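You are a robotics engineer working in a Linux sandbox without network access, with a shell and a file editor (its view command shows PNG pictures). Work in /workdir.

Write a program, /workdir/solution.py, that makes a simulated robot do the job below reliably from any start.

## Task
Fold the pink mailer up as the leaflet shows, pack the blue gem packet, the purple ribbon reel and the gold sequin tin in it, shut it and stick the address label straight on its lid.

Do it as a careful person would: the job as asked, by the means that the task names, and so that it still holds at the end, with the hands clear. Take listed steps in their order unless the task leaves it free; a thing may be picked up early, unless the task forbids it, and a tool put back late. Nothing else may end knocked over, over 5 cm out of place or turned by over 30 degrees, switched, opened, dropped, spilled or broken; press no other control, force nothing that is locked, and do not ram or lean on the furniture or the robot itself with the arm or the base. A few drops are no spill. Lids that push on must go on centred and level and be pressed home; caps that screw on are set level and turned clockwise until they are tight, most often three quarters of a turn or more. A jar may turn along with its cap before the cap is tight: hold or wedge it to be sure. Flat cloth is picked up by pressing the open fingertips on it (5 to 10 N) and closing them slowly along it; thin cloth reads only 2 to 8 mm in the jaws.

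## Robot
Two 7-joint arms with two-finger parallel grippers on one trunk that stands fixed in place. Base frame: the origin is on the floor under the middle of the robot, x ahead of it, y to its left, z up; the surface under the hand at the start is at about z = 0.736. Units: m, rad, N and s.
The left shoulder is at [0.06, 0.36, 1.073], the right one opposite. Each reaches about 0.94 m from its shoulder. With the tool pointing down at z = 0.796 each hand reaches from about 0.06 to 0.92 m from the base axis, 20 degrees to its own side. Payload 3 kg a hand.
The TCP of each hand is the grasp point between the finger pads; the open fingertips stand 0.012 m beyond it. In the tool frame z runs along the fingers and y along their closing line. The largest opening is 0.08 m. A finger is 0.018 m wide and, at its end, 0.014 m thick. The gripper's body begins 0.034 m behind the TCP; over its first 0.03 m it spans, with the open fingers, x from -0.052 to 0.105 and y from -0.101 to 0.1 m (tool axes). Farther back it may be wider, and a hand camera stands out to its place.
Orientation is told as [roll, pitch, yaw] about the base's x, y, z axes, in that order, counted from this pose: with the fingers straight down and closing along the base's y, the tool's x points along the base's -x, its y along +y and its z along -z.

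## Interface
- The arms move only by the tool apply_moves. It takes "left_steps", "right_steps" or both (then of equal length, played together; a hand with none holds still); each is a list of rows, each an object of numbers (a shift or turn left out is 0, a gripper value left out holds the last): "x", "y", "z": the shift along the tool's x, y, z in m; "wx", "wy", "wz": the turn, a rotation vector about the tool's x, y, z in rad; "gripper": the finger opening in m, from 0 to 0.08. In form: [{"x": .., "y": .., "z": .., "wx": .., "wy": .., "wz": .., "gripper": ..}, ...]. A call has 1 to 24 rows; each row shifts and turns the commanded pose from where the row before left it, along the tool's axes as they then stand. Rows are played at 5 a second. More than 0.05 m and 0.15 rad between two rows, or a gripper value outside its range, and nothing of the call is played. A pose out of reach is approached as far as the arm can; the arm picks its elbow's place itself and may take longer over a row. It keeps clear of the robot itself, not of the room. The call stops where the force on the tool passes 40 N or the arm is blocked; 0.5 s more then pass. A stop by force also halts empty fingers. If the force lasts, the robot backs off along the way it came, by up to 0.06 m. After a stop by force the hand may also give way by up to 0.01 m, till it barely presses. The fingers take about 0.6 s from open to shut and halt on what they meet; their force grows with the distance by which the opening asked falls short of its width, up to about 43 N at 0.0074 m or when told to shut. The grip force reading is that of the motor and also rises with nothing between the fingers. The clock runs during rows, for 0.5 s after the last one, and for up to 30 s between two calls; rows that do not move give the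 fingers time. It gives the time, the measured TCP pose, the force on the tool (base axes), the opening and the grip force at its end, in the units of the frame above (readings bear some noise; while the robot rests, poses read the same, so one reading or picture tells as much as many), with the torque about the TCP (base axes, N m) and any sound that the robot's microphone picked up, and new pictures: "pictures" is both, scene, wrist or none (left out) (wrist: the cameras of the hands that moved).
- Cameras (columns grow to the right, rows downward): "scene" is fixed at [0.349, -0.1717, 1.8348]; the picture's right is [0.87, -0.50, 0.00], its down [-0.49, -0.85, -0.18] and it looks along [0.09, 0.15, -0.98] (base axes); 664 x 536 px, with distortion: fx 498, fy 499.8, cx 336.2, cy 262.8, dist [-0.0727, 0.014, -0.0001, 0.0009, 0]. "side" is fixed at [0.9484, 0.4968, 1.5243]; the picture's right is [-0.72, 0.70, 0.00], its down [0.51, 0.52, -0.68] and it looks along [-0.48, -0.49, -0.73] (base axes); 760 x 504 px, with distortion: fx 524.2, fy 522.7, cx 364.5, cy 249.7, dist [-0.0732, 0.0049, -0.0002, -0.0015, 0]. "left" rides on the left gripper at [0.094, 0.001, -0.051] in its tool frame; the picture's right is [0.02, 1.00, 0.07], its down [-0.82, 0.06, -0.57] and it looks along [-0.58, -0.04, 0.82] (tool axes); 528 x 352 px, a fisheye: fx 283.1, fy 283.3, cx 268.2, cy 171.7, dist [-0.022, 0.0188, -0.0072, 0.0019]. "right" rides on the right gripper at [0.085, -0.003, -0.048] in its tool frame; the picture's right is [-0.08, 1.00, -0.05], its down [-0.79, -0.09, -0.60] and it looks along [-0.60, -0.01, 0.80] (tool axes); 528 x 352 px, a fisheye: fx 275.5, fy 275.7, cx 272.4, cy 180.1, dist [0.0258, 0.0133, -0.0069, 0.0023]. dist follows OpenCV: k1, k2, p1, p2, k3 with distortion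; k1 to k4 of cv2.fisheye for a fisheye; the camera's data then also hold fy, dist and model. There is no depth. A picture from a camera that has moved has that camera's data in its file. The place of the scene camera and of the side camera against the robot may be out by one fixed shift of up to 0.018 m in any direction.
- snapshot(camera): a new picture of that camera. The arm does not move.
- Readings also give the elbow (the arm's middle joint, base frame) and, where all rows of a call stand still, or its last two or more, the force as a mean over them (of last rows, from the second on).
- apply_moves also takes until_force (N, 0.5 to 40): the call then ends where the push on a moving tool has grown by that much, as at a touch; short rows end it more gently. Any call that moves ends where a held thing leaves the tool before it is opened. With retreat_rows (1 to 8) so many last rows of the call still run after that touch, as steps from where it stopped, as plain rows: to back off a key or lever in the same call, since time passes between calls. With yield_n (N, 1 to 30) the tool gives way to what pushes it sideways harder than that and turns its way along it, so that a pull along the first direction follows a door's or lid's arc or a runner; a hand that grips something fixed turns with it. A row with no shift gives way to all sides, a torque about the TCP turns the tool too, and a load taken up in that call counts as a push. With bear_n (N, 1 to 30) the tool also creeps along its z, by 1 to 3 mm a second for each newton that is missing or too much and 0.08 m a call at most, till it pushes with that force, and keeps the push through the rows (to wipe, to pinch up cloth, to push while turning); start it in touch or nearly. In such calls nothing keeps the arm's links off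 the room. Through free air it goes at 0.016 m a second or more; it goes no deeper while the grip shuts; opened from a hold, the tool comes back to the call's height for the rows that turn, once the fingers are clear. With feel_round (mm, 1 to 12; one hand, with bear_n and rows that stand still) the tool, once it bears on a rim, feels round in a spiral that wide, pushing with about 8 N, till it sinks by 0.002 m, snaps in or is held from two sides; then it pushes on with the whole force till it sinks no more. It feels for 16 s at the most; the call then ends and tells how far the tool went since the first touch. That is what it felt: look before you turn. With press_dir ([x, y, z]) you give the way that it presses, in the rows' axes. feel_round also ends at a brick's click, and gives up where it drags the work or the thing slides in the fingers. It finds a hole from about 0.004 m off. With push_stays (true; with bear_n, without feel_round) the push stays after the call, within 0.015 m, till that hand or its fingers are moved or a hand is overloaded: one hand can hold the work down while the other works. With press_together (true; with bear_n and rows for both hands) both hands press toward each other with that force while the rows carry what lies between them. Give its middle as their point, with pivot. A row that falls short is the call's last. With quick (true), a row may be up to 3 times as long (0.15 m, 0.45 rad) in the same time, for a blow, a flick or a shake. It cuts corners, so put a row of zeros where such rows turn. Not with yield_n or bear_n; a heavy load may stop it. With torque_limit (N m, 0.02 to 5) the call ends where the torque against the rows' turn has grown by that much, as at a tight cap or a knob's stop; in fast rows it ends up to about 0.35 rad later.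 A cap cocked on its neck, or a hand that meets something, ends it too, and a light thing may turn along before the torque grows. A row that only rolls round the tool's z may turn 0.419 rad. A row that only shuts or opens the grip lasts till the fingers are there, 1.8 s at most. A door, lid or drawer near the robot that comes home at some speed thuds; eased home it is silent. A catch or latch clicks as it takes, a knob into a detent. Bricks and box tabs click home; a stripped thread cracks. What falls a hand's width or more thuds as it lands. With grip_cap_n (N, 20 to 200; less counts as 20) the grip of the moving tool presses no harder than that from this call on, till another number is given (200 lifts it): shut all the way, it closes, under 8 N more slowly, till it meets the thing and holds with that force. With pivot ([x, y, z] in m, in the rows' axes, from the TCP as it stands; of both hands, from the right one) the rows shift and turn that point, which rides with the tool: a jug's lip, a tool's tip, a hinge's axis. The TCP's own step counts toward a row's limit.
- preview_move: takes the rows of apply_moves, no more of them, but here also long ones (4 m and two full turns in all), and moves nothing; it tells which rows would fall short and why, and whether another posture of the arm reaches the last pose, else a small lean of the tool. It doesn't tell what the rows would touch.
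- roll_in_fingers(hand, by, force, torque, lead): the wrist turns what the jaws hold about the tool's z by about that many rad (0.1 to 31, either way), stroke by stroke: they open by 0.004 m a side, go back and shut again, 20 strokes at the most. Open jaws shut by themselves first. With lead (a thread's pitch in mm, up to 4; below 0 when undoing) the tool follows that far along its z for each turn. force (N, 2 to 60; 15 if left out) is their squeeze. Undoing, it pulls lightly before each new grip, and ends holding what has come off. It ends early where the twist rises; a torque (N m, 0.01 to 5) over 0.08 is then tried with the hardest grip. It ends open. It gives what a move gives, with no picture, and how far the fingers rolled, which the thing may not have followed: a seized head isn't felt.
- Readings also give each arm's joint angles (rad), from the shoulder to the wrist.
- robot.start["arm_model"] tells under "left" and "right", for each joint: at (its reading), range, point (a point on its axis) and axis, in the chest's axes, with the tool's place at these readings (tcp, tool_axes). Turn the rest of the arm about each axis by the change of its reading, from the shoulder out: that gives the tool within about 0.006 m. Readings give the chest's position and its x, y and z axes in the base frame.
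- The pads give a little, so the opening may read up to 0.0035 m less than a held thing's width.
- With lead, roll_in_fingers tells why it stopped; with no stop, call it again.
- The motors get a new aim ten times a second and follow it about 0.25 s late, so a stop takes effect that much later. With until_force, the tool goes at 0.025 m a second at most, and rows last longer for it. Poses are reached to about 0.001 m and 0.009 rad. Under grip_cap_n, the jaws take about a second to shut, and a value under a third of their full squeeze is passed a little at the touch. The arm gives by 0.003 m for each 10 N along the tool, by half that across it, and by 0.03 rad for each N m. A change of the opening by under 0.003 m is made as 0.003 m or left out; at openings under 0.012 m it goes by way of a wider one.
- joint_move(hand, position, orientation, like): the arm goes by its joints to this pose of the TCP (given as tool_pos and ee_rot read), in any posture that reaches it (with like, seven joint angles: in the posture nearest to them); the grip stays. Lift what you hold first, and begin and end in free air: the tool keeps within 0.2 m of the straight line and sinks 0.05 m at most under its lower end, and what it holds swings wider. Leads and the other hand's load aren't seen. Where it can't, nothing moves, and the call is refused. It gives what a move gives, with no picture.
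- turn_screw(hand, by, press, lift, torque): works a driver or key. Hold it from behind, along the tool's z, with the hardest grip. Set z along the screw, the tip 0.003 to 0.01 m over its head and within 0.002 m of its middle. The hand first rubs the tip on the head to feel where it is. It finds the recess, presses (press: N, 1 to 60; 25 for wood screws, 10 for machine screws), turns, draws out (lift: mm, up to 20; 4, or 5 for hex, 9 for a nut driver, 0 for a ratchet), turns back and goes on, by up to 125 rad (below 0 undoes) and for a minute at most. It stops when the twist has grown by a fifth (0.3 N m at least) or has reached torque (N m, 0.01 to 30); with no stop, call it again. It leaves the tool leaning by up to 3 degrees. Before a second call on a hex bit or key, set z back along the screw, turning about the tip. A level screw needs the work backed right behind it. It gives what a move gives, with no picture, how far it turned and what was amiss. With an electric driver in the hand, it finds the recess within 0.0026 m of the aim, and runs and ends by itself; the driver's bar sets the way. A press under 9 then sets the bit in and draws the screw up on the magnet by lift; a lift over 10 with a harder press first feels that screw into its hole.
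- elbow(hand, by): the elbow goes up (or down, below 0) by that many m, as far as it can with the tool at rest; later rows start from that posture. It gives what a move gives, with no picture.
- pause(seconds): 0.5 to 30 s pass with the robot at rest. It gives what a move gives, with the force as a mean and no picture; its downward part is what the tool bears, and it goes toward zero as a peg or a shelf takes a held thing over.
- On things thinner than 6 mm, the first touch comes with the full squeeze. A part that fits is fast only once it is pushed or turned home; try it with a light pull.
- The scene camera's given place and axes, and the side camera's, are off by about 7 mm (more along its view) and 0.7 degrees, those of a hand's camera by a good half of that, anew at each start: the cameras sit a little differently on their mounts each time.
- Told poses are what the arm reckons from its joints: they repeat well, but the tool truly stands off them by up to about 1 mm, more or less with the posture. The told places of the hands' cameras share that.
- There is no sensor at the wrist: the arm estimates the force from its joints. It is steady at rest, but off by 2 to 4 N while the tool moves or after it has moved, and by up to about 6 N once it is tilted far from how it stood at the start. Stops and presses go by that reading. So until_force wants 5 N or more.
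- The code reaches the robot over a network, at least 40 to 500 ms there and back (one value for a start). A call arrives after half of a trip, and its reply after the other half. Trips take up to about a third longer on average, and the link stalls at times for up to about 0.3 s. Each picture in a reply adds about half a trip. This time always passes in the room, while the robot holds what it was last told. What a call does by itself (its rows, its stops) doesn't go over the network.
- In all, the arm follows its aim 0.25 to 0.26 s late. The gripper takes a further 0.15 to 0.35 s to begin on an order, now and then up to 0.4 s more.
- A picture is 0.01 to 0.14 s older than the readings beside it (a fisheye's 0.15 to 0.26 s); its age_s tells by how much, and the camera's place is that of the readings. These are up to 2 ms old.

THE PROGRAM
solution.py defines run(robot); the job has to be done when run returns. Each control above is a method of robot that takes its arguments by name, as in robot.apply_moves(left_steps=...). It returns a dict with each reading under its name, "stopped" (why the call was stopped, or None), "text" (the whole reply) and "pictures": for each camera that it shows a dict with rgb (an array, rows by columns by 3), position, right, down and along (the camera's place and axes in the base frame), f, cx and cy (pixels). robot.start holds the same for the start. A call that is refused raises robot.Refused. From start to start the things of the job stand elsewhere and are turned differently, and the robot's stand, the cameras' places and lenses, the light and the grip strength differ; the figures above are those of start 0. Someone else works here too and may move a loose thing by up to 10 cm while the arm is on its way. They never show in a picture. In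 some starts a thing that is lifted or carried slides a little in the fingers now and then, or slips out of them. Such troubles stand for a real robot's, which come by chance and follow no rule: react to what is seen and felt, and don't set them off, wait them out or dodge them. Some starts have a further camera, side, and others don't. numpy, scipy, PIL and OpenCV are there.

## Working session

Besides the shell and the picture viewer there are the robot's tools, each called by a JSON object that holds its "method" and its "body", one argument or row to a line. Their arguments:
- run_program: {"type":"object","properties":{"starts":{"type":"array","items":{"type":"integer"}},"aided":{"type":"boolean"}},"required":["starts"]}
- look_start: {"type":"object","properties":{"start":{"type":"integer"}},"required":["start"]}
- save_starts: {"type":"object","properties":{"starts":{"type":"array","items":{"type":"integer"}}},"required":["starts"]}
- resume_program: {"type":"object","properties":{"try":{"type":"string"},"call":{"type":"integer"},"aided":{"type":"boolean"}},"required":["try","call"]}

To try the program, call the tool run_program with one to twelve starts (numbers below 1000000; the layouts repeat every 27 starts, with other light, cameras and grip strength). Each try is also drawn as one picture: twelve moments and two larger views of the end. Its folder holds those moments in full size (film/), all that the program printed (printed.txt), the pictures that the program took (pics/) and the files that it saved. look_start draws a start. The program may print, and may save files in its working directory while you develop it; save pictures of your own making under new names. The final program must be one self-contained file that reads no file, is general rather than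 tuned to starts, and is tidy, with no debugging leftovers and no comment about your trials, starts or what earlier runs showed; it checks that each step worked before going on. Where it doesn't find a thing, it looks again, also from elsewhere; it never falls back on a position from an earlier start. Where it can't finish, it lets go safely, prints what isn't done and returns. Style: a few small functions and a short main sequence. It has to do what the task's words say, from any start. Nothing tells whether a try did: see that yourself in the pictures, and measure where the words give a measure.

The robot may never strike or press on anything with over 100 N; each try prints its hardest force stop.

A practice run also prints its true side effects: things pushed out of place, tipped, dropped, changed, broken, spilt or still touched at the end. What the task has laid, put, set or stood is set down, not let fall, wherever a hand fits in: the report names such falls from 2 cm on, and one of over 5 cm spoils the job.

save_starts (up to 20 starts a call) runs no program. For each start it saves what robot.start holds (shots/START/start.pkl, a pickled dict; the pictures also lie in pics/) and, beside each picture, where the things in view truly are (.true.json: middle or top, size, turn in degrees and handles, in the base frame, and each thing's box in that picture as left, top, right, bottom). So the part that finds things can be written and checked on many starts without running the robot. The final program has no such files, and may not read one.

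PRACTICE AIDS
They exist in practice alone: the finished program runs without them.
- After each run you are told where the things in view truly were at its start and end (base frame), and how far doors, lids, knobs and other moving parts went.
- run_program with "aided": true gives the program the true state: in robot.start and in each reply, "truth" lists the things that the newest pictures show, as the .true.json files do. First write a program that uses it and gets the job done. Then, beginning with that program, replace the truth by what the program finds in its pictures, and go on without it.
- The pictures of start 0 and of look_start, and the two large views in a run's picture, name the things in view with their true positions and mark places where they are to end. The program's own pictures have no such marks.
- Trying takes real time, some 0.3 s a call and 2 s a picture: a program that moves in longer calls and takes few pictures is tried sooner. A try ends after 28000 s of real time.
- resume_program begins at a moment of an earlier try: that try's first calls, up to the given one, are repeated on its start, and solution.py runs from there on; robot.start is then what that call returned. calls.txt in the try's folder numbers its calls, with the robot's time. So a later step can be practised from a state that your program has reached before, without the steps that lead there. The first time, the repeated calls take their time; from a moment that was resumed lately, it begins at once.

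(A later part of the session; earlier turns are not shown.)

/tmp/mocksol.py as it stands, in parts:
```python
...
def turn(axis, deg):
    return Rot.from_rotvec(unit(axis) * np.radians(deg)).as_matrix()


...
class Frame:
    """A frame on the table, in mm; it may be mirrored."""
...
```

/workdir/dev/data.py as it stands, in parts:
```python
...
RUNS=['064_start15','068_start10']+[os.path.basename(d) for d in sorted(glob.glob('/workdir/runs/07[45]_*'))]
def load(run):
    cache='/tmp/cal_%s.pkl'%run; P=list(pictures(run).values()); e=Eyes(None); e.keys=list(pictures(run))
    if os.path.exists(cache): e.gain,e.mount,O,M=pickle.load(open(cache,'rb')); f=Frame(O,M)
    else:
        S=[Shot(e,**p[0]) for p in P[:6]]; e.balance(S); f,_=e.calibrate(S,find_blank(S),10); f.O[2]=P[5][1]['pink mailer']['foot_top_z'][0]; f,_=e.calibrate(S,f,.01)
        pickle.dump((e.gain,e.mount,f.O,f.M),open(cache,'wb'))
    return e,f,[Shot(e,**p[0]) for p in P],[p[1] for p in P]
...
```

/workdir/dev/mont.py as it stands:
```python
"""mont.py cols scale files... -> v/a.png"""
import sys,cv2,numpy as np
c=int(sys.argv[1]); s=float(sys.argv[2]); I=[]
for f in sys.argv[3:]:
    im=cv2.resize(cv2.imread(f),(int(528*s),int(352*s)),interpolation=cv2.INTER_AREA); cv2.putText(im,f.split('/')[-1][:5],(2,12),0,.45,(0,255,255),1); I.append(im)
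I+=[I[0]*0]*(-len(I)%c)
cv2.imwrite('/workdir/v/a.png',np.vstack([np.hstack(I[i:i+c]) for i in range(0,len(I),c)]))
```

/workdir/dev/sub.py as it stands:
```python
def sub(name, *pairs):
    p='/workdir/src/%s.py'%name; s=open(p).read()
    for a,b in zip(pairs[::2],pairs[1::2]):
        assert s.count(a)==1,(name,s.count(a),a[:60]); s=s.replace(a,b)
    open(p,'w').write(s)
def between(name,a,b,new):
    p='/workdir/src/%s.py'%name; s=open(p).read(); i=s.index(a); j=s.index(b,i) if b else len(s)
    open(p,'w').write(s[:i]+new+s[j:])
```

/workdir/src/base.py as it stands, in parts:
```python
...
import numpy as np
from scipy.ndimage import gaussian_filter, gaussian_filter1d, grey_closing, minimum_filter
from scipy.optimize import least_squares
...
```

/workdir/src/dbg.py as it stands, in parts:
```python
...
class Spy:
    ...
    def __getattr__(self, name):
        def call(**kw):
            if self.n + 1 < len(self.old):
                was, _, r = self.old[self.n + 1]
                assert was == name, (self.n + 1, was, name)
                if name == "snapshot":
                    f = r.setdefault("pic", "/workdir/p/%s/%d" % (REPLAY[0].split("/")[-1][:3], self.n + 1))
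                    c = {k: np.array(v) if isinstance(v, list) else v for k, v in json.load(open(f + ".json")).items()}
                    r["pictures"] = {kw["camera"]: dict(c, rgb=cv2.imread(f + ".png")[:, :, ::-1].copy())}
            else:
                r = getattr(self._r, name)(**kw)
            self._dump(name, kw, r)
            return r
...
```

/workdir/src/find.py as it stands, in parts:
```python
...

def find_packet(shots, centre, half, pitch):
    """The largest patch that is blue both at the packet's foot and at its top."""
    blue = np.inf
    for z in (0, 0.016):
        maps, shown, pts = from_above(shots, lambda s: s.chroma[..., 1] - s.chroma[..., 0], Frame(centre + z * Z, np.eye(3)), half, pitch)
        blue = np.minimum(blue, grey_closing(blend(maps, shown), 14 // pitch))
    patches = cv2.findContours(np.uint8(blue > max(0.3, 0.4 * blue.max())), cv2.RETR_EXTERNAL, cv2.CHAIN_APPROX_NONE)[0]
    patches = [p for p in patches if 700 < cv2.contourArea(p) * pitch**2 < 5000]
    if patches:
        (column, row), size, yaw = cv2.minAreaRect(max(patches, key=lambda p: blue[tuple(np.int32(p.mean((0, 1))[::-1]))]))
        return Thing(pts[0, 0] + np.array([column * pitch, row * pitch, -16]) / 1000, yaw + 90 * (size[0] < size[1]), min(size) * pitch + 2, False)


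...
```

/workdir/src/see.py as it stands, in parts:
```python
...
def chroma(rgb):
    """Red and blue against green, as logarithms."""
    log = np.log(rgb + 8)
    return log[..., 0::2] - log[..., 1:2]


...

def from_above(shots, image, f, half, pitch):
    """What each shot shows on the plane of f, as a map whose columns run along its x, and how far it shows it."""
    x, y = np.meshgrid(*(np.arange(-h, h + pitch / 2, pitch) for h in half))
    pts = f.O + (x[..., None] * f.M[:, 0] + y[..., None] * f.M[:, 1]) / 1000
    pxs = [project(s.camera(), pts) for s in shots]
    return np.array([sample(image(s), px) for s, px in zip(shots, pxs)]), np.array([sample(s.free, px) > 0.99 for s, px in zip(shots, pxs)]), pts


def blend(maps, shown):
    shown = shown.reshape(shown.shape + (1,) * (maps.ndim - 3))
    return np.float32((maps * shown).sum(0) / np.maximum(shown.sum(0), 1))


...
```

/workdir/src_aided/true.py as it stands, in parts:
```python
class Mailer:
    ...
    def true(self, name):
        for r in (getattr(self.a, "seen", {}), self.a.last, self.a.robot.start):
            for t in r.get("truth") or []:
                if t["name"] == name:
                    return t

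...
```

{"method": "run_program", "body": {
  "starts": [0,10,2,23],
  "aided": true
}}

```text
start 0: the program ran to its end; ended at 107 s after 83 calls; force stops 0; side effects: none; picture: runs/079_start0/film.png
truly, at the start (base frame, m): pink mailer middle [0.497, 0.017, 0.738], turned -55.0 degrees; blue gem packet middle [0.398, 0.312, 0.744], turned 179.0 degrees; pink mailer inside top [0.501, 0.019, 0.739], turned -55.0 degrees; purple ribbon reel middle [0.68, 0.342, 0.744], turned -160.0 degrees; gold sequin tin middle [0.426, -0.312, 0.745], turned 132.0 degrees; address label middle [0.43, -0.425, 0.812], turned -87.0 degrees; pink mailer right front ear middle [0.493, -0.117, 0.738], turned to -0.0 degrees (shut 90.0, open 0.0); pink mailer right inner wall middle [0.604, -0.135, 0.738], turned to -0.0 degrees (shut 90.0, open 0.0); pink mailer right wall top middle [0.585, -0.108, 0.738], turned to -0.0 degrees (shut 90.0, open 0.0); pink mailer right outer wall middle [0.566, -0.08, 0.738], turned to -0.0 degrees (shut 90.0, open 0.0); pink mailer front wall middle [0.431, -0.03, 0.738], turned to 0.0 degrees (shut 90.0, open 0.0); label feeder middle [0.478, -0.422, 0.774], turned -87.0 degrees; pink mailer right back ear middle [0.625, -0.025, 0.738], turned to 0.0 degrees (shut 90.0, open 0.0); pink mailer left lid wing middle [0.573, 0.192, 0.738], turned to 0.0 degrees (shut 90.0, open 0.0); pink mailer left back ear middle [0.502, 0.151, 0.738], turned to 0.0 degrees (shut 90.0, open 0.0); pink mailer lid middle [0.63, 0.11, 0.738], turned to -0.0 degrees (shut 90.0, open 0.0)
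truly, at the end (base frame, m): pink mailer middle [0.497, 0.017, 0.738], turned -55.0 degrees; blue gem packet middle [0.398, 0.312, 0.744], turned 179.0 degrees; pink mailer inside top [0.501, 0.019, 0.739], turned -55.0 degrees; purple ribbon reel middle [0.68, 0.342, 0.744], turned -160.0 degrees; gold sequin tin middle [0.426, -0.312, 0.745], turned 132.0 degrees; address label middle [0.43, -0.425, 0.812], turned -87.0 degrees; label feeder middle [0.478, -0.422, 0.774], turned -87.0 degrees; pink mailer right front ear middle [0.493, -0.117, 0.738], turned to 0.0 degrees (shut 90.0, open 0.0); pink mailer right inner wall middle [0.604, -0.135, 0.738], turned to -0.0 degrees (shut 90.0, open 0.0); pink mailer right wall top middle [0.585, -0.108, 0.738], turned to -0.0 degrees (shut 90.0, open 0.0); pink mailer left lid wing middle [0.574, 0.192, 0.738], turned to 0.0 degrees (shut 90.0, open 0.0); pink mailer right outer wall middle [0.566, -0.08, 0.738], turned to 0.0 degrees (shut 90.0, open 0.0); pink mailer left back ear middle [0.502, 0.151, 0.738], turned to 0.0 degrees (shut 90.0, open 0.0); pink mailer left inner wall middle [0.391, 0.169, 0.738], turned to -0.0 degrees (shut 90.0, open 0.0); pink mailer left wall top middle [0.41, 0.142, 0.738], turned to -0.0 degrees (shut 90.0, open 0.0); pink mailer front wall middle [0.431, -0.03, 0.738], turned to 0.0 degrees (shut 90.0, open 0.0)
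truly, parts that move: pink mailer right front ear turns from 90 (shut) to 0 (open) degrees: -0 at the start, -0 to -0 on the way, 0 at the end; pink mailer right inner wall turns from 90 (shut) to 0 (open) degrees: -0 at the start, -0 to -0 on the way, -0 at the end; pink mailer right wall top turns from 90 (shut) to 0 (open) degrees: -0 at the start, -0 to -0 on the way, -0 at the end; pink mailer right outer wall turns from 90 (shut) to 0 (open) degrees: -0 at the start, -0 to -0 on the way, 0 at the end; pink mailer front wall turns from 90 (shut) to 0 (open) degrees: 0 at the start, 0 to 0 on the way, 0 at the end; pink mailer right back ear turns from 90 (shut) to 0 (open) degrees: 0 at the start, 0 to 0 on the way, 0 at the end; pink mailer left lid wing turns from 90 (shut) to 0 (open) degrees: 0 at the start, 0 to 0 on the way, 0 at the end; pink mailer left back ear turns from 90 (shut) to 0 (open) degrees: 0 at the start, 0 to 0 on the way, 0 at the end

# survey @0: 
# room @29: goal[0.48  0.045]|missed|missed|missed|missed|missed|missed|Not done: folding the mailer, packing it, shutting it, labelling it; the gem packet can't be picked up.

END [0.497, 0.017, 0.738] -55.0 ('cket', [-298, 88, 6], 0) ('reel', [-161, 336, 6], 0) (' tin', [229, -247, 7], 0) ('abel', [324, -308, 74], 0) -32.0 F=0 B=-0 lid=0 tuck=-0 lfe=0 lbe=0 lo=0 lt=-0 li=-0 lw=0 rfe=0 rbe=0 ro=0 rt=-0 ri=-0 rw=0

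start 10: the program ran to its end; ended at 135 s after 82 calls; force stops 0; side effects: none; picture: runs/079_start10/film.png
truly, at the start (base frame, m): pink mailer middle [0.619, -0.013, 0.736], turned 63.0 degrees; blue gem packet middle [0.46, 0.301, 0.742], turned 180.0 degrees; pink mailer inside top [0.616, -0.011, 0.738], turned 63.0 degrees; purple ribbon reel middle [0.699, 0.274, 0.742], turned -104.0 degrees; gold sequin tin middle [0.539, -0.262, 0.742], turned -31.0 degrees; address label middle [0.578, -0.371, 0.81], turned -83.0 degrees; label feeder middle [0.626, -0.365, 0.772], turned -83.0 degrees; pink mailer left front ear middle [0.643, -0.145, 0.736], turned to -0.0 degrees (shut 90.0, open 0.0); pink mailer left inner wall middle [0.536, -0.179, 0.736], turned to -0.0 degrees (shut 90.0, open 0.0); pink mailer left wall top middle [0.551, -0.15, 0.736], turned to -0.0 degrees (shut 90.0, open 0.0); pink mailer left outer wall middle [0.566, -0.12, 0.736], turned to -0.0 degrees (shut 90.0, open 0.0); pink mailer right lid wing middle [0.519, 0.149, 0.736], turned to 0.0 degrees (shut 90.0, open 0.0); pink mailer front wall middle [0.692, -0.05, 0.736], turned to 0.0 degrees (shut 90.0, open 0.0); pink mailer right back ear middle [0.596, 0.119, 0.736], turned to 0.0 degrees (shut 90.0, open 0.0); pink mailer tuck flap middle [0.406, 0.094, 0.736], turned to -0.0 degrees (shut 90.0, open 0.0); pink mailer left back ear middle [0.499, -0.073, 0.736], turned to 0.0 degrees (shut 90.0, open 0.0)
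truly, at the end (base frame, m): pink mailer middle [0.619, -0.013, 0.736], turned 63.0 degrees; blue gem packet middle [0.46, 0.301, 0.742], turned 180.0 degrees; pink mailer inside top [0.616, -0.011, 0.738], turned 63.0 degrees; purple ribbon reel middle [0.699, 0.274, 0.742], turned -104.0 degrees; gold sequin tin middle [0.539, -0.262, 0.742], turned -31.0 degrees; address label middle [0.578, -0.371, 0.81], turned -83.0 degrees; label feeder middle [0.626, -0.365, 0.772], turned -83.0 degrees; pink mailer left inner wall middle [0.536, -0.179, 0.736], turned to -0.0 degrees (shut 90.0, open 0.0); pink mailer left wall top middle [0.551, -0.15, 0.736], turned to -0.0 degrees (shut 90.0, open 0.0); pink mailer left outer wall middle [0.566, -0.12, 0.736], turned to 0.0 degrees (shut 90.0, open 0.0); pink mailer left front ear middle [0.643, -0.145, 0.736], turned to 0.0 degrees (shut 90.0, open 0.0); pink mailer left back ear middle [0.499, -0.073, 0.736], turned to 0.0 degrees (shut 90.0, open 0.0); pink mailer right lid wing middle [0.519, 0.149, 0.736], turned to 0.0 degrees (shut 90.0, open 0.0); pink mailer left lid wing middle [0.43, -0.029, 0.736], turned to 0.0 degrees (shut 90.0, open 0.0); pink mailer right back ear middle [0.596, 0.119, 0.736], turned to 0.0 degrees (shut 90.0, open 0.0); pink mailer front wall middle [0.692, -0.05, 0.736], turned to 0.0 degrees (shut 90.0, open 0.0)
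truly, parts that move: pink mailer left front ear turns from 90 (shut) to 0 (open) degrees: -0 at the start, -0 to -0 on the way, 0 at the end; pink mailer left inner wall turns from 90 (shut) to 0 (open) degrees: -0 at the start, -0 to -0 on the way, -0 at the end; pink mailer left wall top turns from 90 (shut) to 0 (open) degrees: -0 at the start, -0 to -0 on the way, -0 at the end; pink mailer left outer wall turns from 90 (shut) to 0 (open) degrees: -0 at the start, -0 to -0 on the way, 0 at the end; pink mailer right lid wing turns from 90 (shut) to 0 (open) degrees: 0 at the start, 0 to 0 on the way, 0 at the end; pink mailer front wall turns from 90 (shut) to 0 (open) degrees: 0 at the start, 0 to 0 on the way, 0 at the end; pink mailer right back ear turns from 90 (shut) to 0 (open) degrees: 0 at the start, 0 to 0 on the way, 0 at the end; pink mailer tuck flap turns from 90 (shut) to 0 (open) degrees: -0 at the start, -0 to -0 on the way, -0 at the end

# survey @0: 
# room @29: goal[0.56 0.12]|missed|missed|missed|missed|missed|missed|Not done: folding the mailer, packing it, shutting it, labelling it; the gem packet can't be picked up.

END [0.619, -0.013, 0.736] 63.0 ('cket', [208, 284, 6], 0) ('reel', [292, 59, 6], 0) (' tin', [-258, -42, 6], 0) ('abel', [-338, -126, 74], 0) -146.0 F=0 B=-0 lid=0 tuck=-0 lfe=0 lbe=0 lo=0 lt=-0 li=-0 lw=0 rbe=0 ro=0 rt=-0 ri=-0 rw=0

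start 2: the program ran to its end; ended at 74 s after 63 calls; force stops 0; side effects: none; picture: runs/079_start2/film.png
truly, at the start (base frame, m): pink mailer middle [0.506, -0.231, 0.746], turned 161.0 degrees; blue gem packet middle [0.562, 0.224, 0.752], turned 79.0 degrees; pink mailer inside top [0.505, -0.235, 0.747], turned 161.0 degrees; purple ribbon reel middle [0.425, -0.556, 0.752], turned 132.0 degrees; gold sequin tin middle [0.519, 0.124, 0.753], turned 39.0 degrees; address label middle [0.528, -0.514, 0.819], turned -91.0 degrees; pink mailer tuck flap middle [0.429, -0.457, 0.746], turned to -0.0 degrees (shut 90.0, open 0.0); pink mailer lid middle [0.454, -0.385, 0.746], turned to -0.0 degrees (shut 90.0, open 0.0); label feeder middle [0.576, -0.515, 0.782], turned -91.0 degrees; pink mailer right lid wing middle [0.36, -0.353, 0.746], turned to 0.0 degrees (shut 90.0, open 0.0); pink mailer left lid wing middle [0.548, -0.417, 0.746], turned to 0.0 degrees (shut 90.0, open 0.0); pink mailer back wall middle [0.48, -0.309, 0.746], turned to -0.0 degrees (shut 90.0, open 0.0); pink mailer right back ear middle [0.378, -0.273, 0.746], turned to 0.0 degrees (shut 90.0, open 0.0); pink mailer left back ear middle [0.582, -0.342, 0.746], turned to 0.0 degrees (shut 90.0, open 0.0); pink mailer front wall middle [0.532, -0.154, 0.746], turned to 0.0 degrees (shut 90.0, open 0.0); pink mailer left front ear middle [0.633, -0.189, 0.746], turned to -0.0 degrees (shut 90.0, open 0.0)
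truly, at the end (base frame, m): pink mailer middle [0.506, -0.231, 0.746], turned 161.0 degrees; blue gem packet middle [0.562, 0.224, 0.752], turned 79.0 degrees; pink mailer inside top [0.505, -0.235, 0.747], turned 161.0 degrees; purple ribbon reel middle [0.425, -0.556, 0.752], turned 132.0 degrees; gold sequin tin middle [0.519, 0.124, 0.753], turned 39.0 degrees; address label middle [0.528, -0.514, 0.819], turned -91.0 degrees; pink mailer back wall middle [0.48, -0.309, 0.746], turned to -0.0 degrees (shut 90.0, open 0.0); pink mailer left back ear middle [0.582, -0.342, 0.746], turned to 0.0 degrees (shut 90.0, open 0.0); pink mailer left outer wall middle [0.619, -0.269, 0.746], turned to 0.0 degrees (shut 90.0, open 0.0); pink mailer lid middle [0.454, -0.385, 0.746], turned to 0.0 degrees (shut 90.0, open 0.0); pink mailer front wall middle [0.532, -0.154, 0.746], turned to 0.0 degrees (shut 90.0, open 0.0); pink mailer left wall top middle [0.651, -0.28, 0.746], turned to -0.0 degrees (shut 90.0, open 0.0); pink mailer left lid wing middle [0.548, -0.417, 0.746], turned to 0.0 degrees (shut 90.0, open 0.0); pink mailer right back ear middle [0.378, -0.273, 0.746], turned to 0.0 degrees (shut 90.0, open 0.0); pink mailer left front ear middle [0.633, -0.189, 0.746], turned to 0.0 degrees (shut 90.0, open 0.0); pink mailer right outer wall middle [0.393, -0.193, 0.746], turned to 0.0 degrees (shut 90.0, open 0.0)
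truly, parts that move: pink mailer tuck flap turns from 90 (shut) to 0 (open) degrees: -0 at the start, -0 to -0 on the way, -0 at the end; pink mailer lid turns from 90 (shut) to 0 (open) degrees: -0 at the start, -0 to -0 on the way, 0 at the end; pink mailer right lid wing turns from 90 (shut) to 0 (open) degrees: 0 at the start, 0 to 0 on the way, 0 at the end; pink mailer left lid wing turns from 90 (shut) to 0 (open) degrees: 0 at the start, 0 to 0 on the way, 0 at the end; pink mailer back wall turns from 90 (shut) to 0 (open) degrees: -0 at the start, -0 to -0 on the way, -0 at the end; pink mailer right back ear turns from 90 (shut) to 0 (open) degrees: 0 at the start, 0 to 0 on the way, 0 at the end; pink mailer left back ear turns from 90 (shut) to 0 (open) degrees: 0 at the start, 0 to 0 on the way, 0 at the end; pink mailer front wall turns from 90 (shut) to 0 (open) degrees: 0 at the start, 0 to 0 on the way, 0 at the end

# survey @0: [!17 left hand out of reach, approached as far as the arm can: row 12 (row 12: the arm would me] [!19 left hand out of reach, approached as far as the arm can: row 5 (row 5: the arm would meet] [!33 right hand out of reach, approached as far as the arm can: row 7 (row 7: the arm would mee] [!36 right hand out of reach, approached as far as the arm can: row 1 (row 1: the arm would mee] [!43 right hand out of reach, approached as far as the arm can: row 8 (row 8: the arm would mee] [!46 right hand out of reach, approached as far as the arm can: row 1 (row 1: the arm would mee] [!53 right hand out of reach, approached as far as the arm can: row 8 (row 8: the arm would mee] [!56 right hand out of reach, approached as far as the arm can: row 1 (row 1: the arm would mee] Not done: folding the mailer, packing it, shutting it, labelling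 it; the label isn't to be seen on its feeder.

END [0.506, -0.231, 0.746] 161.0 ('cket', [95, -448, 6], 0) ('reel', [-29, 334, 6], 0) (' tin', [103, -340, 7], 0) ('abel', [-113, 260, 73], 0) -252.0 F=0 B=-0 lid=0 tuck=-0 lfe=0 lbe=0 lo=0 lt=-0 li=-0 lw=0 rfe=0 rbe=0 ro=0 rt=-0 ri=-0 rw=0

start 23: the program ran to its end; ended at 1513 s after 586 calls; force stops 2, the hardest at 40 N; side effects: none; picture: runs/079_start23/film.png
truly, at the start (base frame, m): pink mailer middle [0.573, 0.062, 0.749], turned -37.0 degrees; blue gem packet middle [0.681, 0.338, 0.755], turned -20.0 degrees; pink mailer inside top [0.575, 0.065, 0.75], turned -37.0 degrees; purple ribbon reel middle [0.501, -0.261, 0.755], turned 35.0 degrees; gold sequin tin middle [0.543, 0.379, 0.755], turned 124.0 degrees; address label middle [0.724, -0.194, 0.823], turned -112.0 degrees; pink mailer right front ear middle [0.611, -0.067, 0.749], turned to -0.0 degrees (shut 90.0, open 0.0); pink mailer left lid wing middle [0.591, 0.252, 0.749], turned to 0.0 degrees (shut 90.0, open 0.0); pink mailer front wall middle [0.524, -0.003, 0.749], turned to 0.0 degrees (shut 90.0, open 0.0); pink mailer left back ear middle [0.535, 0.191, 0.749], turned to 0.0 degrees (shut 90.0, open 0.0); pink mailer right outer wall middle [0.668, -0.009, 0.749], turned to -0.0 degrees (shut 90.0, open 0.0); pink mailer right wall top middle [0.695, -0.029, 0.749], turned to -0.0 degrees (shut 90.0, open 0.0); pink mailer right inner wall middle [0.722, -0.049, 0.749], turned to -0.0 degrees (shut 90.0, open 0.0); pink mailer left inner wall middle [0.424, 0.174, 0.749], turned to -0.0 degrees (shut 90.0, open 0.0); pink mailer left wall top middle [0.451, 0.154, 0.749], turned to -0.0 degrees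 (shut 90.0, open 0.0); label feeder middle [0.768, -0.212, 0.785], turned -112.0 degrees
truly, at the end (base frame, m): pink mailer middle [0.559, 0.084, 0.749], turned -94.0 degrees; blue gem packet middle [0.56, 0.055, 0.758], turned -2.0 degrees; pink mailer inside top [0.563, 0.084, 0.75], turned -94.0 degrees; purple ribbon reel middle [0.557, 0.112, 0.758], turned 32.0 degrees; gold sequin tin middle [0.552, 0.059, 0.773], turned 121.0 degrees; address label middle [0.559, 0.054, 0.81], turned -106.0 degrees; pink mailer left wall top middle [0.565, 0.169, 0.81], turned to 88.7 degrees (shut 90.0, open 0.0); pink mailer left front ear middle [0.536, 0.171, 0.778], turned to 89.4 degrees (shut 90.0, open 0.0); pink mailer left outer wall middle [0.565, 0.172, 0.78], turned to 89.5 degrees (shut 90.0, open 0.0); pink mailer left inner wall middle [0.565, 0.165, 0.78], turned to 90.6 degrees (shut 90.0, open 0.0); pink mailer left lid wing middle [0.566, 0.159, 0.785], turned to 94.9 degrees (shut 90.0, open 0.0); pink mailer left back ear middle [0.593, 0.167, 0.777], turned to 89.5 degrees (shut 90.0, open 0.0); pink mailer right wall top middle [0.554, -0.001, 0.81], turned to 86.0 degrees (shut 90.0, open 0.0); label feeder middle [0.768, -0.212, 0.785], turned -112.0 degrees; pink mailer lid middle [0.56, 0.084, 0.807], turned to 91.5 degrees (shut 90.0, open 0.0); pink mailer right outer wall middle [0.554, -0.004, 0.78], turned to 89.6 degrees (shut 90.0, open 0.0)
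truly, parts that move: pink mailer right front ear turns from 90 (shut) to 0 (open) degrees: -0 at the start, -50.4 to 154.3 on the way, 89.4 at the end; pink mailer left lid wing turns from 90 (shut) to 0 (open) degrees: 0 at the start, 0 to 159.7 on the way, 94.9 at the end; pink mailer front wall turns from 90 (shut) to 0 (open) degrees: 0 at the start, 0 to 152.5 on the way, 89.3 at the end; pink mailer left back ear turns from 90 (shut) to 0 (open) degrees: 0 at the start, 0 to 149.2 on the way, 89.5 at the end; pink mailer right outer wall turns from 90 (shut) to 0 (open) degrees: -0 at the start, -0.4 to 90.5 on the way, 89.6 at the end; pink mailer right wall top turns from 90 (shut) to 0 (open) degrees: -0 at the start, -0 to 87.3 on the way, 86 at the end; pink mailer right inner wall turns from 90 (shut) to 0 (open) degrees: -0 at the start, -0 to 137.3 on the way, 93.3 at the end; pink mailer left inner wall turns from 90 (shut) to 0 (open) degrees: -0 at the start, -0 to 140.6 on the way, 90.6 at the end

# survey @0: 
# room @28: goal[0.54 0.09]|sequin tin w46.2|>[0.54 0.43]|down3.4|gem packet w42.1|>[0.72 0.37]|down3.2|drag32-53 1.7 1.9|
# F @92: pry0.0 e0 F=15|pry0.0 e0|pry0.0 e2 F=41| F=17|fold F=148 lfe=-30 rfe=-30 19N|> F=91 rfe=-50|
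# ears r @136: pry-0.1 e0 rfe=-27 rbe=25|pry-0.1 e1 rbe=50| rbe=22|fold rbe=148 3N|> rbe=89|sweep F=84 rfe=154|> rfe=92|
# ears l @167: pry-0.4 e0 lbe=25|pry-0.4 e1 lbe=50| lbe=23|fold lbe=149 2N|> lbe=89|sweep lfe=153|> lfe=91|
# B @197: pry0.1 e1 rt=14 ri=14|pry0.1 e1 ri=29| rt=3 ri=11|up B=50 10N|hold B=82|trim B=90|trim|
# side r @239: fold B=86 lbe=94 ro=6 rt=16 ri=127 3N|> ri=71|up w3.0 ro=1 rt=2 ri=17 7N|rest ro=54 ri=40|<256 ro46/54>
# roll r @256: in B=90 ro=89 ri=87|down ri=114 3N|[!267 left tool] [!270 left tool] [!275 left tool] z19.7 lbe=89 ri=107|[!286 stopped in row 4 (right hand): the force on the tool passed its limit at 40 N (the reading] z20.0|z19.8|z19.9|[!302 heard: click] z18.3 ri=96|anchor F=89 rt=84|
# side l @315: pry-0.2 e0 lt=14 li=15|pry-0.2 e0 li=34| lt=1 li=14|fold lo=8 lt=11 li=133 3N|> li=74|up w3.0 lo=86 lt=-2 li=20 4N|rest lo=48 li=43|
# roll l @344: in lo=90 lt=5 li=90|down li=117 5N|[!353 left tool] z19.5 lt=70 li=106|z19.8|[!378 heard: click] z17.2 lt=90 li=90|anchor|
# gem @397: gem packet w42.1|down1.0|
# rib @424: ribbon reel w50.0|down2.3|
# seq @450: sequin tin w46.2|down6.2|
# wing l @476: wing lid=-6 lw=160|> lw=95|
# wing r @496: wing rw=155|> rw=92|
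# tuck @511: bent lid=-17 tuck=82|> lid=-5 tuck=48|
# shut @522: over tuck=88| lid=11 tuck=115| lid=30 8N| lid=58 9N| lid=81 tuck=97 13N|[!530 left tool] press lid=91 tuck=88|press|
# label @540: w0.30|
END [0.559, 0.084, 0.749] -94.0 ('cket', [29, 3, 9], 0) ('reel', [-28, -4, 9], 0) (' tin', [25, -5, 24], 0) ('abel', [30, 2, 61], 3) -12.0 lw=95 rt=86 ri=93
```

```bash
cd /workdir && ls -la --time-style=full-iso runs/077_start13/pics/003_left.png runs/077_start13/film.png runs/078_start13/film.png runs/079_*/film.png | awk '{print $7,$9}' && cat > dev/ren.py <<'E'
"""ren.py RUN... : link pictures by call number under RUN/p/ ; RUN like 079_start0 or 077"""
import sys,glob,os,json
def ren(run):
    R=(glob.glob('/workdir/runs/%s'%run) or glob.glob('/workdir/runs/%s*'%run))[0]; out='/workdir/p/%s'%os.path.basename(R); os.makedirs(out,exist_ok=True)
    fs=sorted([f for f in glob.glob(R+'/pics/*.png') if not os.path.basename(f).startswith('000')],key=lambda f:int(os.path.basename(f).split('_')[0]))
    L=[(i,json.loads(l)) for i,l in enumerate(open(R+'/log.txt')) if l.startswith('["snapshot')]
    new=[x for x in L if 'pic' not in x[1][2]]; fs=dict(zip([i for i,_ in new],fs[len(fs)-len(new):]))
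    for i,(n,kw,r) in L:
        src=r.get('pic') or fs[i][:-4]
        for e in ('.png','.json'):
            d='%s/%d%s'%(out,i,e)
            if not os.path.lexists(d): os.symlink(os.path.realpath(src+e),d)
    return out,[i for i,_ in L]
if __name__=='__main__':
    out,L=ren(sys.argv[1])
    if len(sys.argv)==2: print(*L)
    else: os.system('python3 /workdir/dev/mont.py %s %s '%tuple(sys.argv[2:4])+' '.join('%s/%d.png'%(out,min(L,key=lambda i:abs(i-int(k)))) for k in sys.argv[4:]))
E
python3 - <<'E'
import sys; sys.path.insert(0,'dev')
from sub import *
sub('dbg','''REPLAY[0].split("/")[-1][:3]''','''REPLAY[0].split("/")[-1]''')
E
sed -i 's|ls -d /workdir/runs/$2\*)|ls -d /workdir/runs/$2* \| head -1)|' mk
for s in 0 10 2; do python3 dev/ren.py 079_start$s; done; python3 dev/ren.py 079_start0 2 1 33 37; cat dev/lg.py; grep -o '"text": "[^"]*' runs/079_start2/log.txt | grep -o '[a-z]* hand out of reach[^\\]*' | head -4
```

```text
00:00:00.000000000 runs/077_start13/film.png
00:00:00.000000000 runs/077_start13/pics/003_left.png
00:00:00.000000000 runs/078_start13/film.png
00:00:00.000000000 runs/079_start0/film.png
00:00:00.000000000 runs/079_start10/film.png
00:00:00.000000000 runs/079_start2/film.png
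00:00:00.000000000 runs/079_start23/film.png
3 4 8 9 13 14 26 29 34 38 44 50 54 60 66 70 77
3 4 9 10 13 14 26 29 34 38 44 50 54 60 66 70 76
4 5 8 9 13 14 27 28 31 32 35 38 41 42 45 48 51 52 55 58
"""lg.py run a b : calls a..b of a run in the mailer frame"""
import sys,glob; sys.path.insert(0,'/workdir/dev')
from arm import *
from lib import *
exec(open('/workdir/dev/dbg.py').read())
L=load(glob.glob('/workdir/runs/%s*/log.txt'%sys.argv[1])[0]); m=None
for i,(n,kw,r) in enumerate(L):
    m=([t for t in r.get('truth') or [] if t['name']=='pink mailer']+[m])[0]
    if i==0: z=m['foot_top_z'][0]+.0003
    if not int(sys.argv[2])<=i<=int(sys.argv[3]) or 'left_tool_pos' not in r: continue
    M=turn(Z,m['yaw']); O=np.array(m['centre'][:2]+[z]); s=''
    for h in HANDS:
        if h+'_steps' in kw or len(sys.argv)>4:
            R=Rot.from_euler('xyz',r[h+'_ee_rot']).as_matrix()@DOWN
            s+=' %s(%.0f %.0f %.1f)F(%.0f %.0f %.0f)g%.0f'%(h[0],*(M.T@(r[h+'_tool_pos']+R[:,2]*.012-O)*1000),*(M.T@r[h+'_ft_force']),r[h+'_gripper_width']*1000)
    g=gap({h:np.array(r[h+'_joint angles']) for h in HANDS},{h:r[h+'_gripper_width'] for h in HANDS})
    print(i,'%.0fs'%r['time'],s,'gap%.0f'%(g[0]*1000) if g[0]<.03 else '',tr(r).split('M')[0],'M%.0f,%.0f,%.0f'%(O[0]*1000,O[1]*1000,m['yaw']),note(r)[:50])
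nleft hand out of reach, approached as far as the arm can: row 12 (row 12: the arm would meet the other arm; short by 0.007 m and 0.0 rad)
nleft hand out of reach, approached as far as the arm can: row 5 (row 5: the arm would meet the other arm; short by 0.022 m and 0.0 rad)
nright hand out of reach, approached as far as the arm can: row 7 (row 7: the arm would meet the other arm; short by 0.004 m and 0.0 rad)
nright hand out of reach, approached as far as the arm can: row 1 (row 1: the arm would meet the other arm; short by 0.011 m and 0.122 rad)
```

View /workdir/v/a.png

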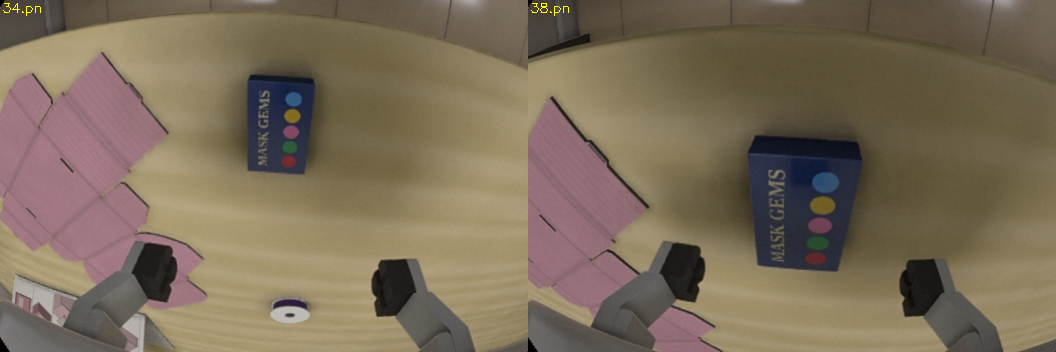

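```bash
cd /workdir; cat > dev/rep.py <<'E'
"""rep(run, call): replay a logged try offline up to that call; gives the namespace and the stack's local variables."""
import sys,glob,io,contextlib; sys.path.insert(0,'/workdir/dev')
import os,ren
class End(BaseException): pass
class Fake:
    start={}; Refused=type('Refused',(Exception,),{})
    def __getattr__(self,n): raise End()
def rep(run,call,quiet=True,hook=None):
    out,_=ren.ren(run); G={'__name__':'s'}
    for f in 'base see eyes find things fold main dbg'.split(): exec(compile(open('/workdir/src/%s.py'%f).read(),f,'exec'),G)
    G['REPLAY']='/workdir/runs/'+os.path.basename(out),call
    if hook: hook(G)
    os.chdir('/tmp'); V={}
    try:
        with contextlib.redirect_stdout(io.StringIO()) if quiet else contextlib.nullcontext(): G['run'](Fake())
    except End as e:
        tb=e.__traceback__
        while tb: V.update({k:v for k,v in tb.tb_frame.f_locals.items() if k not in('G','V')}); tb=tb.tb_next
    os.chdir('/workdir')
    return G,V
E
cat > /tmp/t.py <<'E'
import sys; sys.path.insert(0,'/workdir/dev')
from rep import *
import numpy as np,cv2
I=[]
def hook(G):
    f=G['find_packet']
    def g(shots,centre,half,pitch):
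        t=f(shots,centre,half,pitch); print(t and (t.O,t.yaw,t.width),file=sys.stderr)
        if pitch==1:
            b=np.inf
            for z in (0,.016):
                maps,shown,pts=G['from_above'](shots,lambda s:s.chroma[...,1]-s.chroma[...,0],G['Frame'](centre+z*G['Z'],np.eye(3)),half,pitch)
                b=np.minimum(b,G['grey_closing'](G['blend'](maps,shown),14))
            I.append(np.uint8(np.clip(b*150+60,0,255))); print(b.max(),file=sys.stderr)
        return t
    G['FINDERS']['gem packet']=g
for s in (0,10): rep('079_start%d'%s,39,hook=hook)
cv2.imwrite('v/a.png',np.hstack(I))
E
python3 /tmp/t.py; python3 dev/lg.py 079_start0 38 44
```

```text
39 55s  l(-304 84 134.1)F(1 -0 -0)g80    M497,17,-55 
40 56s  l(-284 227 292.3)F(0 0 0)g80 r(258 -153 291.3)F(0 0 -1)g80    M497,17,-55 
42 60s  l(-312 69 137.8)F(1 -1 0)g80    M497,17,-55 
43 61s     M497,17,-55 (array([0.399     , 0.315     , 0.73660009]), np.float64(180.0), 36.0)
(array([0.3965    , 0.3135    , 0.73660009]), np.float64(180.0), 45.0)
0.97945035
(array([0.3745    , 0.313     , 0.73660009]), np.float64(89.99999999999999), 28.0)
0.9382247
(array([0.459     , 0.302     , 0.73515013]), np.float64(180.0), 42.0)
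(array([0.4595    , 0.302     , 0.73515013]), np.float64(180.0), 46.0)
0.9353736
(array([0.43578621, 0.30213449, 0.73515013]), np.float64(93.36646056175232), 27.015581130981445)
0.93047297
```

View /workdir/v/a.png

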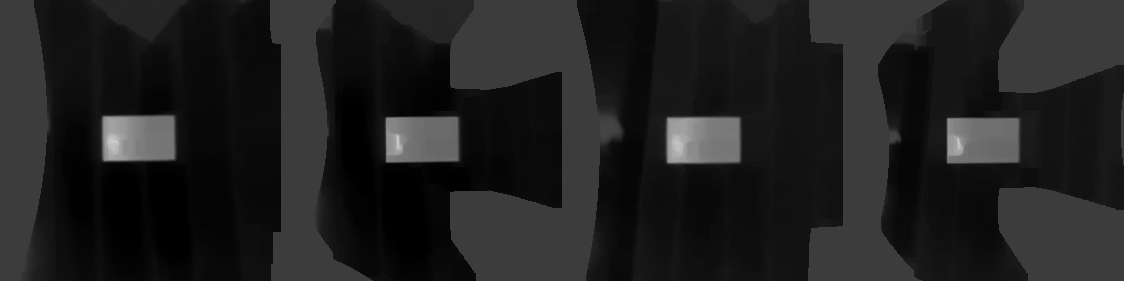

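```bash
cd /workdir && cat dev/data.py && cat dev/w4.py | head -40 && ls shots | tr '\n' ' '
```

```text
"""Surveys with calibrated shots: D[run] = (eyes, frame, shots, truths)"""
from offline import *
import pickle,os
np.set_printoptions(suppress=True,linewidth=200)
G=module('base','see','eyes',*os.environ.get('MODS','').split()); globals().update(G)
RUNS=['064_start15','068_start10']+[os.path.basename(d) for d in sorted(glob.glob('/workdir/runs/07[45]_*'))]
def load(run):
    cache='/tmp/cal_%s.pkl'%run; P=list(pictures(run).values()); e=Eyes(None); e.keys=list(pictures(run))
    if os.path.exists(cache): e.gain,e.mount,O,M=pickle.load(open(cache,'rb')); f=Frame(O,M)
    else:
        S=[Shot(e,**p[0]) for p in P[:6]]; e.balance(S); f,_=e.calibrate(S,find_blank(S),10); f.O[2]=P[5][1]['pink mailer']['foot_top_z'][0]; f,_=e.calibrate(S,f,.01)
        pickle.dump((e.gain,e.mount,f.O,f.M),open(cache,'wb'))
    return e,f,[Shot(e,**p[0]) for p in P],[p[1] for p in P]
def u8(a): return np.uint8(np.clip(a,0,255))
def sheet(I,c,name='a'):
    I=[i if i.ndim==3 else cv2.cvtColor(i,cv2.COLOR_GRAY2BGR) for i in I]; I+=[I[0]*0]*(-len(I)%c)
    cv2.imwrite('/workdir/v/%s.png'%name,np.vstack([np.hstack(I[i:i+c]) for i in range(0,len(I),c)]))
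def up(im): return np.ascontiguousarray(np.swapaxes(im,0,1)[::-1,::-1])
from data import *
import time
N=("blue gem packet","gold sequin tin","purple ribbon reel")
for run in RUNS:
    e,f,S,T=load(run); z=f.O[2]; print(run[9:],end=': '); t0=time.time()
    for j,n in enumerate(N):
        for ks in (range(6),[6+2*j],[7+2*j])[:1 if run<'07' else 3]:
            tr=T[ks[-1]][n]; args=([S[k] for k in ks],)+((np.array([.55,-.05,z]),(320,580),2) if len(ks)>1 else (np.r_[T[5][n]['centre'][:2],z],(140,140),1))
            t=find_packet(*args) if j==0 else find_disc(*args,j==1)
            if t is None: print('None',end=' ')
            else: print('%.1f'%(np.linalg.norm(t.O[:2]-tr['centre'][:2])*1000)+('/%.0f/%.0f'%((t.yaw-tr['yaw']+90)%180-90,t.width-tr['size'][1]*1000) if j==0 else ''),end='')
            if j:
                c,pts=DBG[2:]; far=np.min([np.linalg.norm(pts[...,:2]-T[ks[-1]][m]['centre'][:2],axis=2) for m in N[1:]],0)>.025
                print('(%.0f,%.0f,%.0f)'%(DBG[0]*100,c[far].max()*100,DBG[1]*100),end='')
            print(end=' ')
        print('|',end=' ')
    FE=(box(-58,58,-11,107),-.35); tr=T[5]['address label']
    sc,l=find_label(S[:6],(.55,-.05,z+.075),(320,580),4,FE,range(0,360,6)); print('%.2f %.0f %.0f'%(sc,np.linalg.norm(l.O-tr['centre'])*1000,wrap(l.yaw-tr['yaw'])),end=' ')
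    if run>'07':
      for ks in ([12],[12,13]):
        sc,k=find_label([S[i] for i in ks],l.O,(130,130),2,FE,l.yaw+np.arange(-30,31,3)); k,sh=fit_label([S[i] for i in ks],k); print('%.2f %.2f'%(sc,sh),((k.O-tr['centre'])*1000).round(1),'%.1f'%wrap(k.yaw-tr['yaw']),end=' ')
    print('%.0fs'%(time.time()-t0))
0 1 10 11 12 13 14 15 16 17 18 19 2 20 21 22 23 24 25 26 3 4 5 6 7 8 9 
```

```bash
cd /workdir/dev && cat > w5.py <<'E'
from data import *
import json
# table and packet blueness in the scene camera of every layout
for i in range(27):
    f=glob.glob('/workdir/shots/%d/pics/*scene.png'%i)[0]; im=np.float32(cv2.imread(f)[:,:,::-1]); T=json.load(open(f[:-4]+'.true.json')); T=T if isinstance(T,list) else list(T.values())[0]
    t=[t for t in T if t['name']=='blue gem packet']
    if not t: continue
    t=t[0]; b=[v for k,v in t.items() if 'box' in k][0]; l,u,r,d=map(int,b); c=chroma(im); B=c[...,1]-c[...,0]
    print(i,'%.2f/%.2f'%(np.median(B[max(0,u-25):d+25,max(0,l-25):r+25]),np.percentile(B[u:d,l:r],75)),np.int32(np.array(t['size'])*1000).tolist(),end='; ')
print()
for run in RUNS[2:]:
    e,f,S,T=load(run); print(run[9:],end=': ')
    for k in (6,7):
        tr=T[k]['blue gem packet']; b=np.inf
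        for z in (0,.016):
            maps,shown,pts=from_above([S[k]],lambda s:s.chroma[...,1]-s.chroma[...,0],Frame(np.r_[tr['centre'][:2],f.O[2]+z],turn(Z,tr['yaw'])),(140,140),1)
            b=np.minimum(b,grey_closing(blend(maps,shown),14))
        print('%.2f %.2f %.2f'%(np.median(b[shown[0]]),np.percentile(b[125:155,110:170],5),b.max()),end=' | ')
    print()
E
MODS=find python3 w5.py
```

```text
Traceback (most recent call last):
  File "/workdir/dev/w5.py", line 6, in <module>
    t=[t for t in T if t['name']=='blue gem packet']
                  ^
TypeError: 'float' object is not iterable
```

```bash
cd /workdir/dev && sed -i 's/else list(T.values())\[0\]/else [v for v in T.values() if isinstance(v,list) and isinstance(v[0],dict)][0]/' w5.py && MODS=find python3 w5.py
```

```text
0 -0.20/0.66 [74, 46, 16]; 1 -0.35/0.73 [68, 41, 16]; 2 -0.27/0.48 [67, 41, 16]; 3 -0.31/0.62 [69, 42, 17]; 4 -0.02/0.68 [72, 44, 17]; 5 -0.46/0.57 [72, 44, 16]; Traceback (most recent call last):
  File "/workdir/dev/w5.py", line 8, in <module>
    t=t[0]; b=[v for k,v in t.items() if 'box' in k][0]; l,u,r,d=map(int,b); c=chroma(im); B=c[...,1]-c[...,0]
              ~~~~~~~~~~~~~~~~~~~~~~~~~~~~~~~~~~~~~~^^^
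IndexError: list index out of range
```

```bash
cd /workdir/dev && sed -i "s/if t\['name'\]=='blue gem packet'\]/if t['name']=='blue gem packet' and any('box' in k for k in t)]/" w5.py && MODS=find python3 w5.py
```

```text
0 -0.20/0.66 [74, 46, 16]; 1 -0.35/0.73 [68, 41, 16]; 2 -0.27/0.48 [67, 41, 16]; 3 -0.31/0.62 [69, 42, 17]; 4 -0.02/0.68 [72, 44, 17]; 5 -0.46/0.57 [72, 44, 16]; 7 -0.23/0.85 [77, 47, 16]; 8 -0.38/0.52 [68, 42, 17]; 9 -0.26/0.83 [74, 46, 17]; 10 -0.25/0.16 [76, 47, 15]; 11 -0.47/0.58 [77, 47, 17]; 12 -0.45/0.39 [77, 47, 16]; 13 -0.43/0.29 [70, 43, 15]; 14 -0.27/0.57 [74, 45, 15]; 15 -0.53/0.52 [73, 45, 17]; 16 -0.33/0.51 [74, 45, 15]; 17 -0.35/0.63 [72, 44, 17]; 18 -0.31/0.57 [73, 45, 17]; 19 -0.24/0.55 [70, 43, 17]; 20 -0.29/0.58 [77, 47, 15]; 21 -0.17/0.67 [71, 43, 16]; 22 -0.44/0.44 [70, 43, 17]; 23 -0.51/0.36 [71, 43, 15]; 24 -0.34/0.58 [73, 45, 15]; 25 -0.34/0.59 [70, 43, 16]; 26 -0.26/0.57 [74, 45, 16]; 
13: -0.25 0.40 0.84 | -0.25 0.34 0.69 | 
2: -0.38 0.48 0.66 | -0.38 0.37 0.62 | 
26: -0.25 0.49 0.79 | -0.24 0.00 0.55 | 
34: -0.36 0.42 0.87 | -0.35 0.42 0.73 | 
35: -0.34 0.54 1.08 | -0.36 0.39 1.15 | 
36: -0.24 0.43 0.79 | -0.25 0.39 0.73 | 
43: -0.42 0.59 1.05 | -0.41 0.43 1.07 | 
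50: -0.40 0.47 0.83 | -0.41 0.38 0.89 | 
52: -0.31 0.42 1.00 | -0.32 0.33 1.02 | 
6: -0.19 0.50 1.16 | -0.19 0.38 1.16 | 
```

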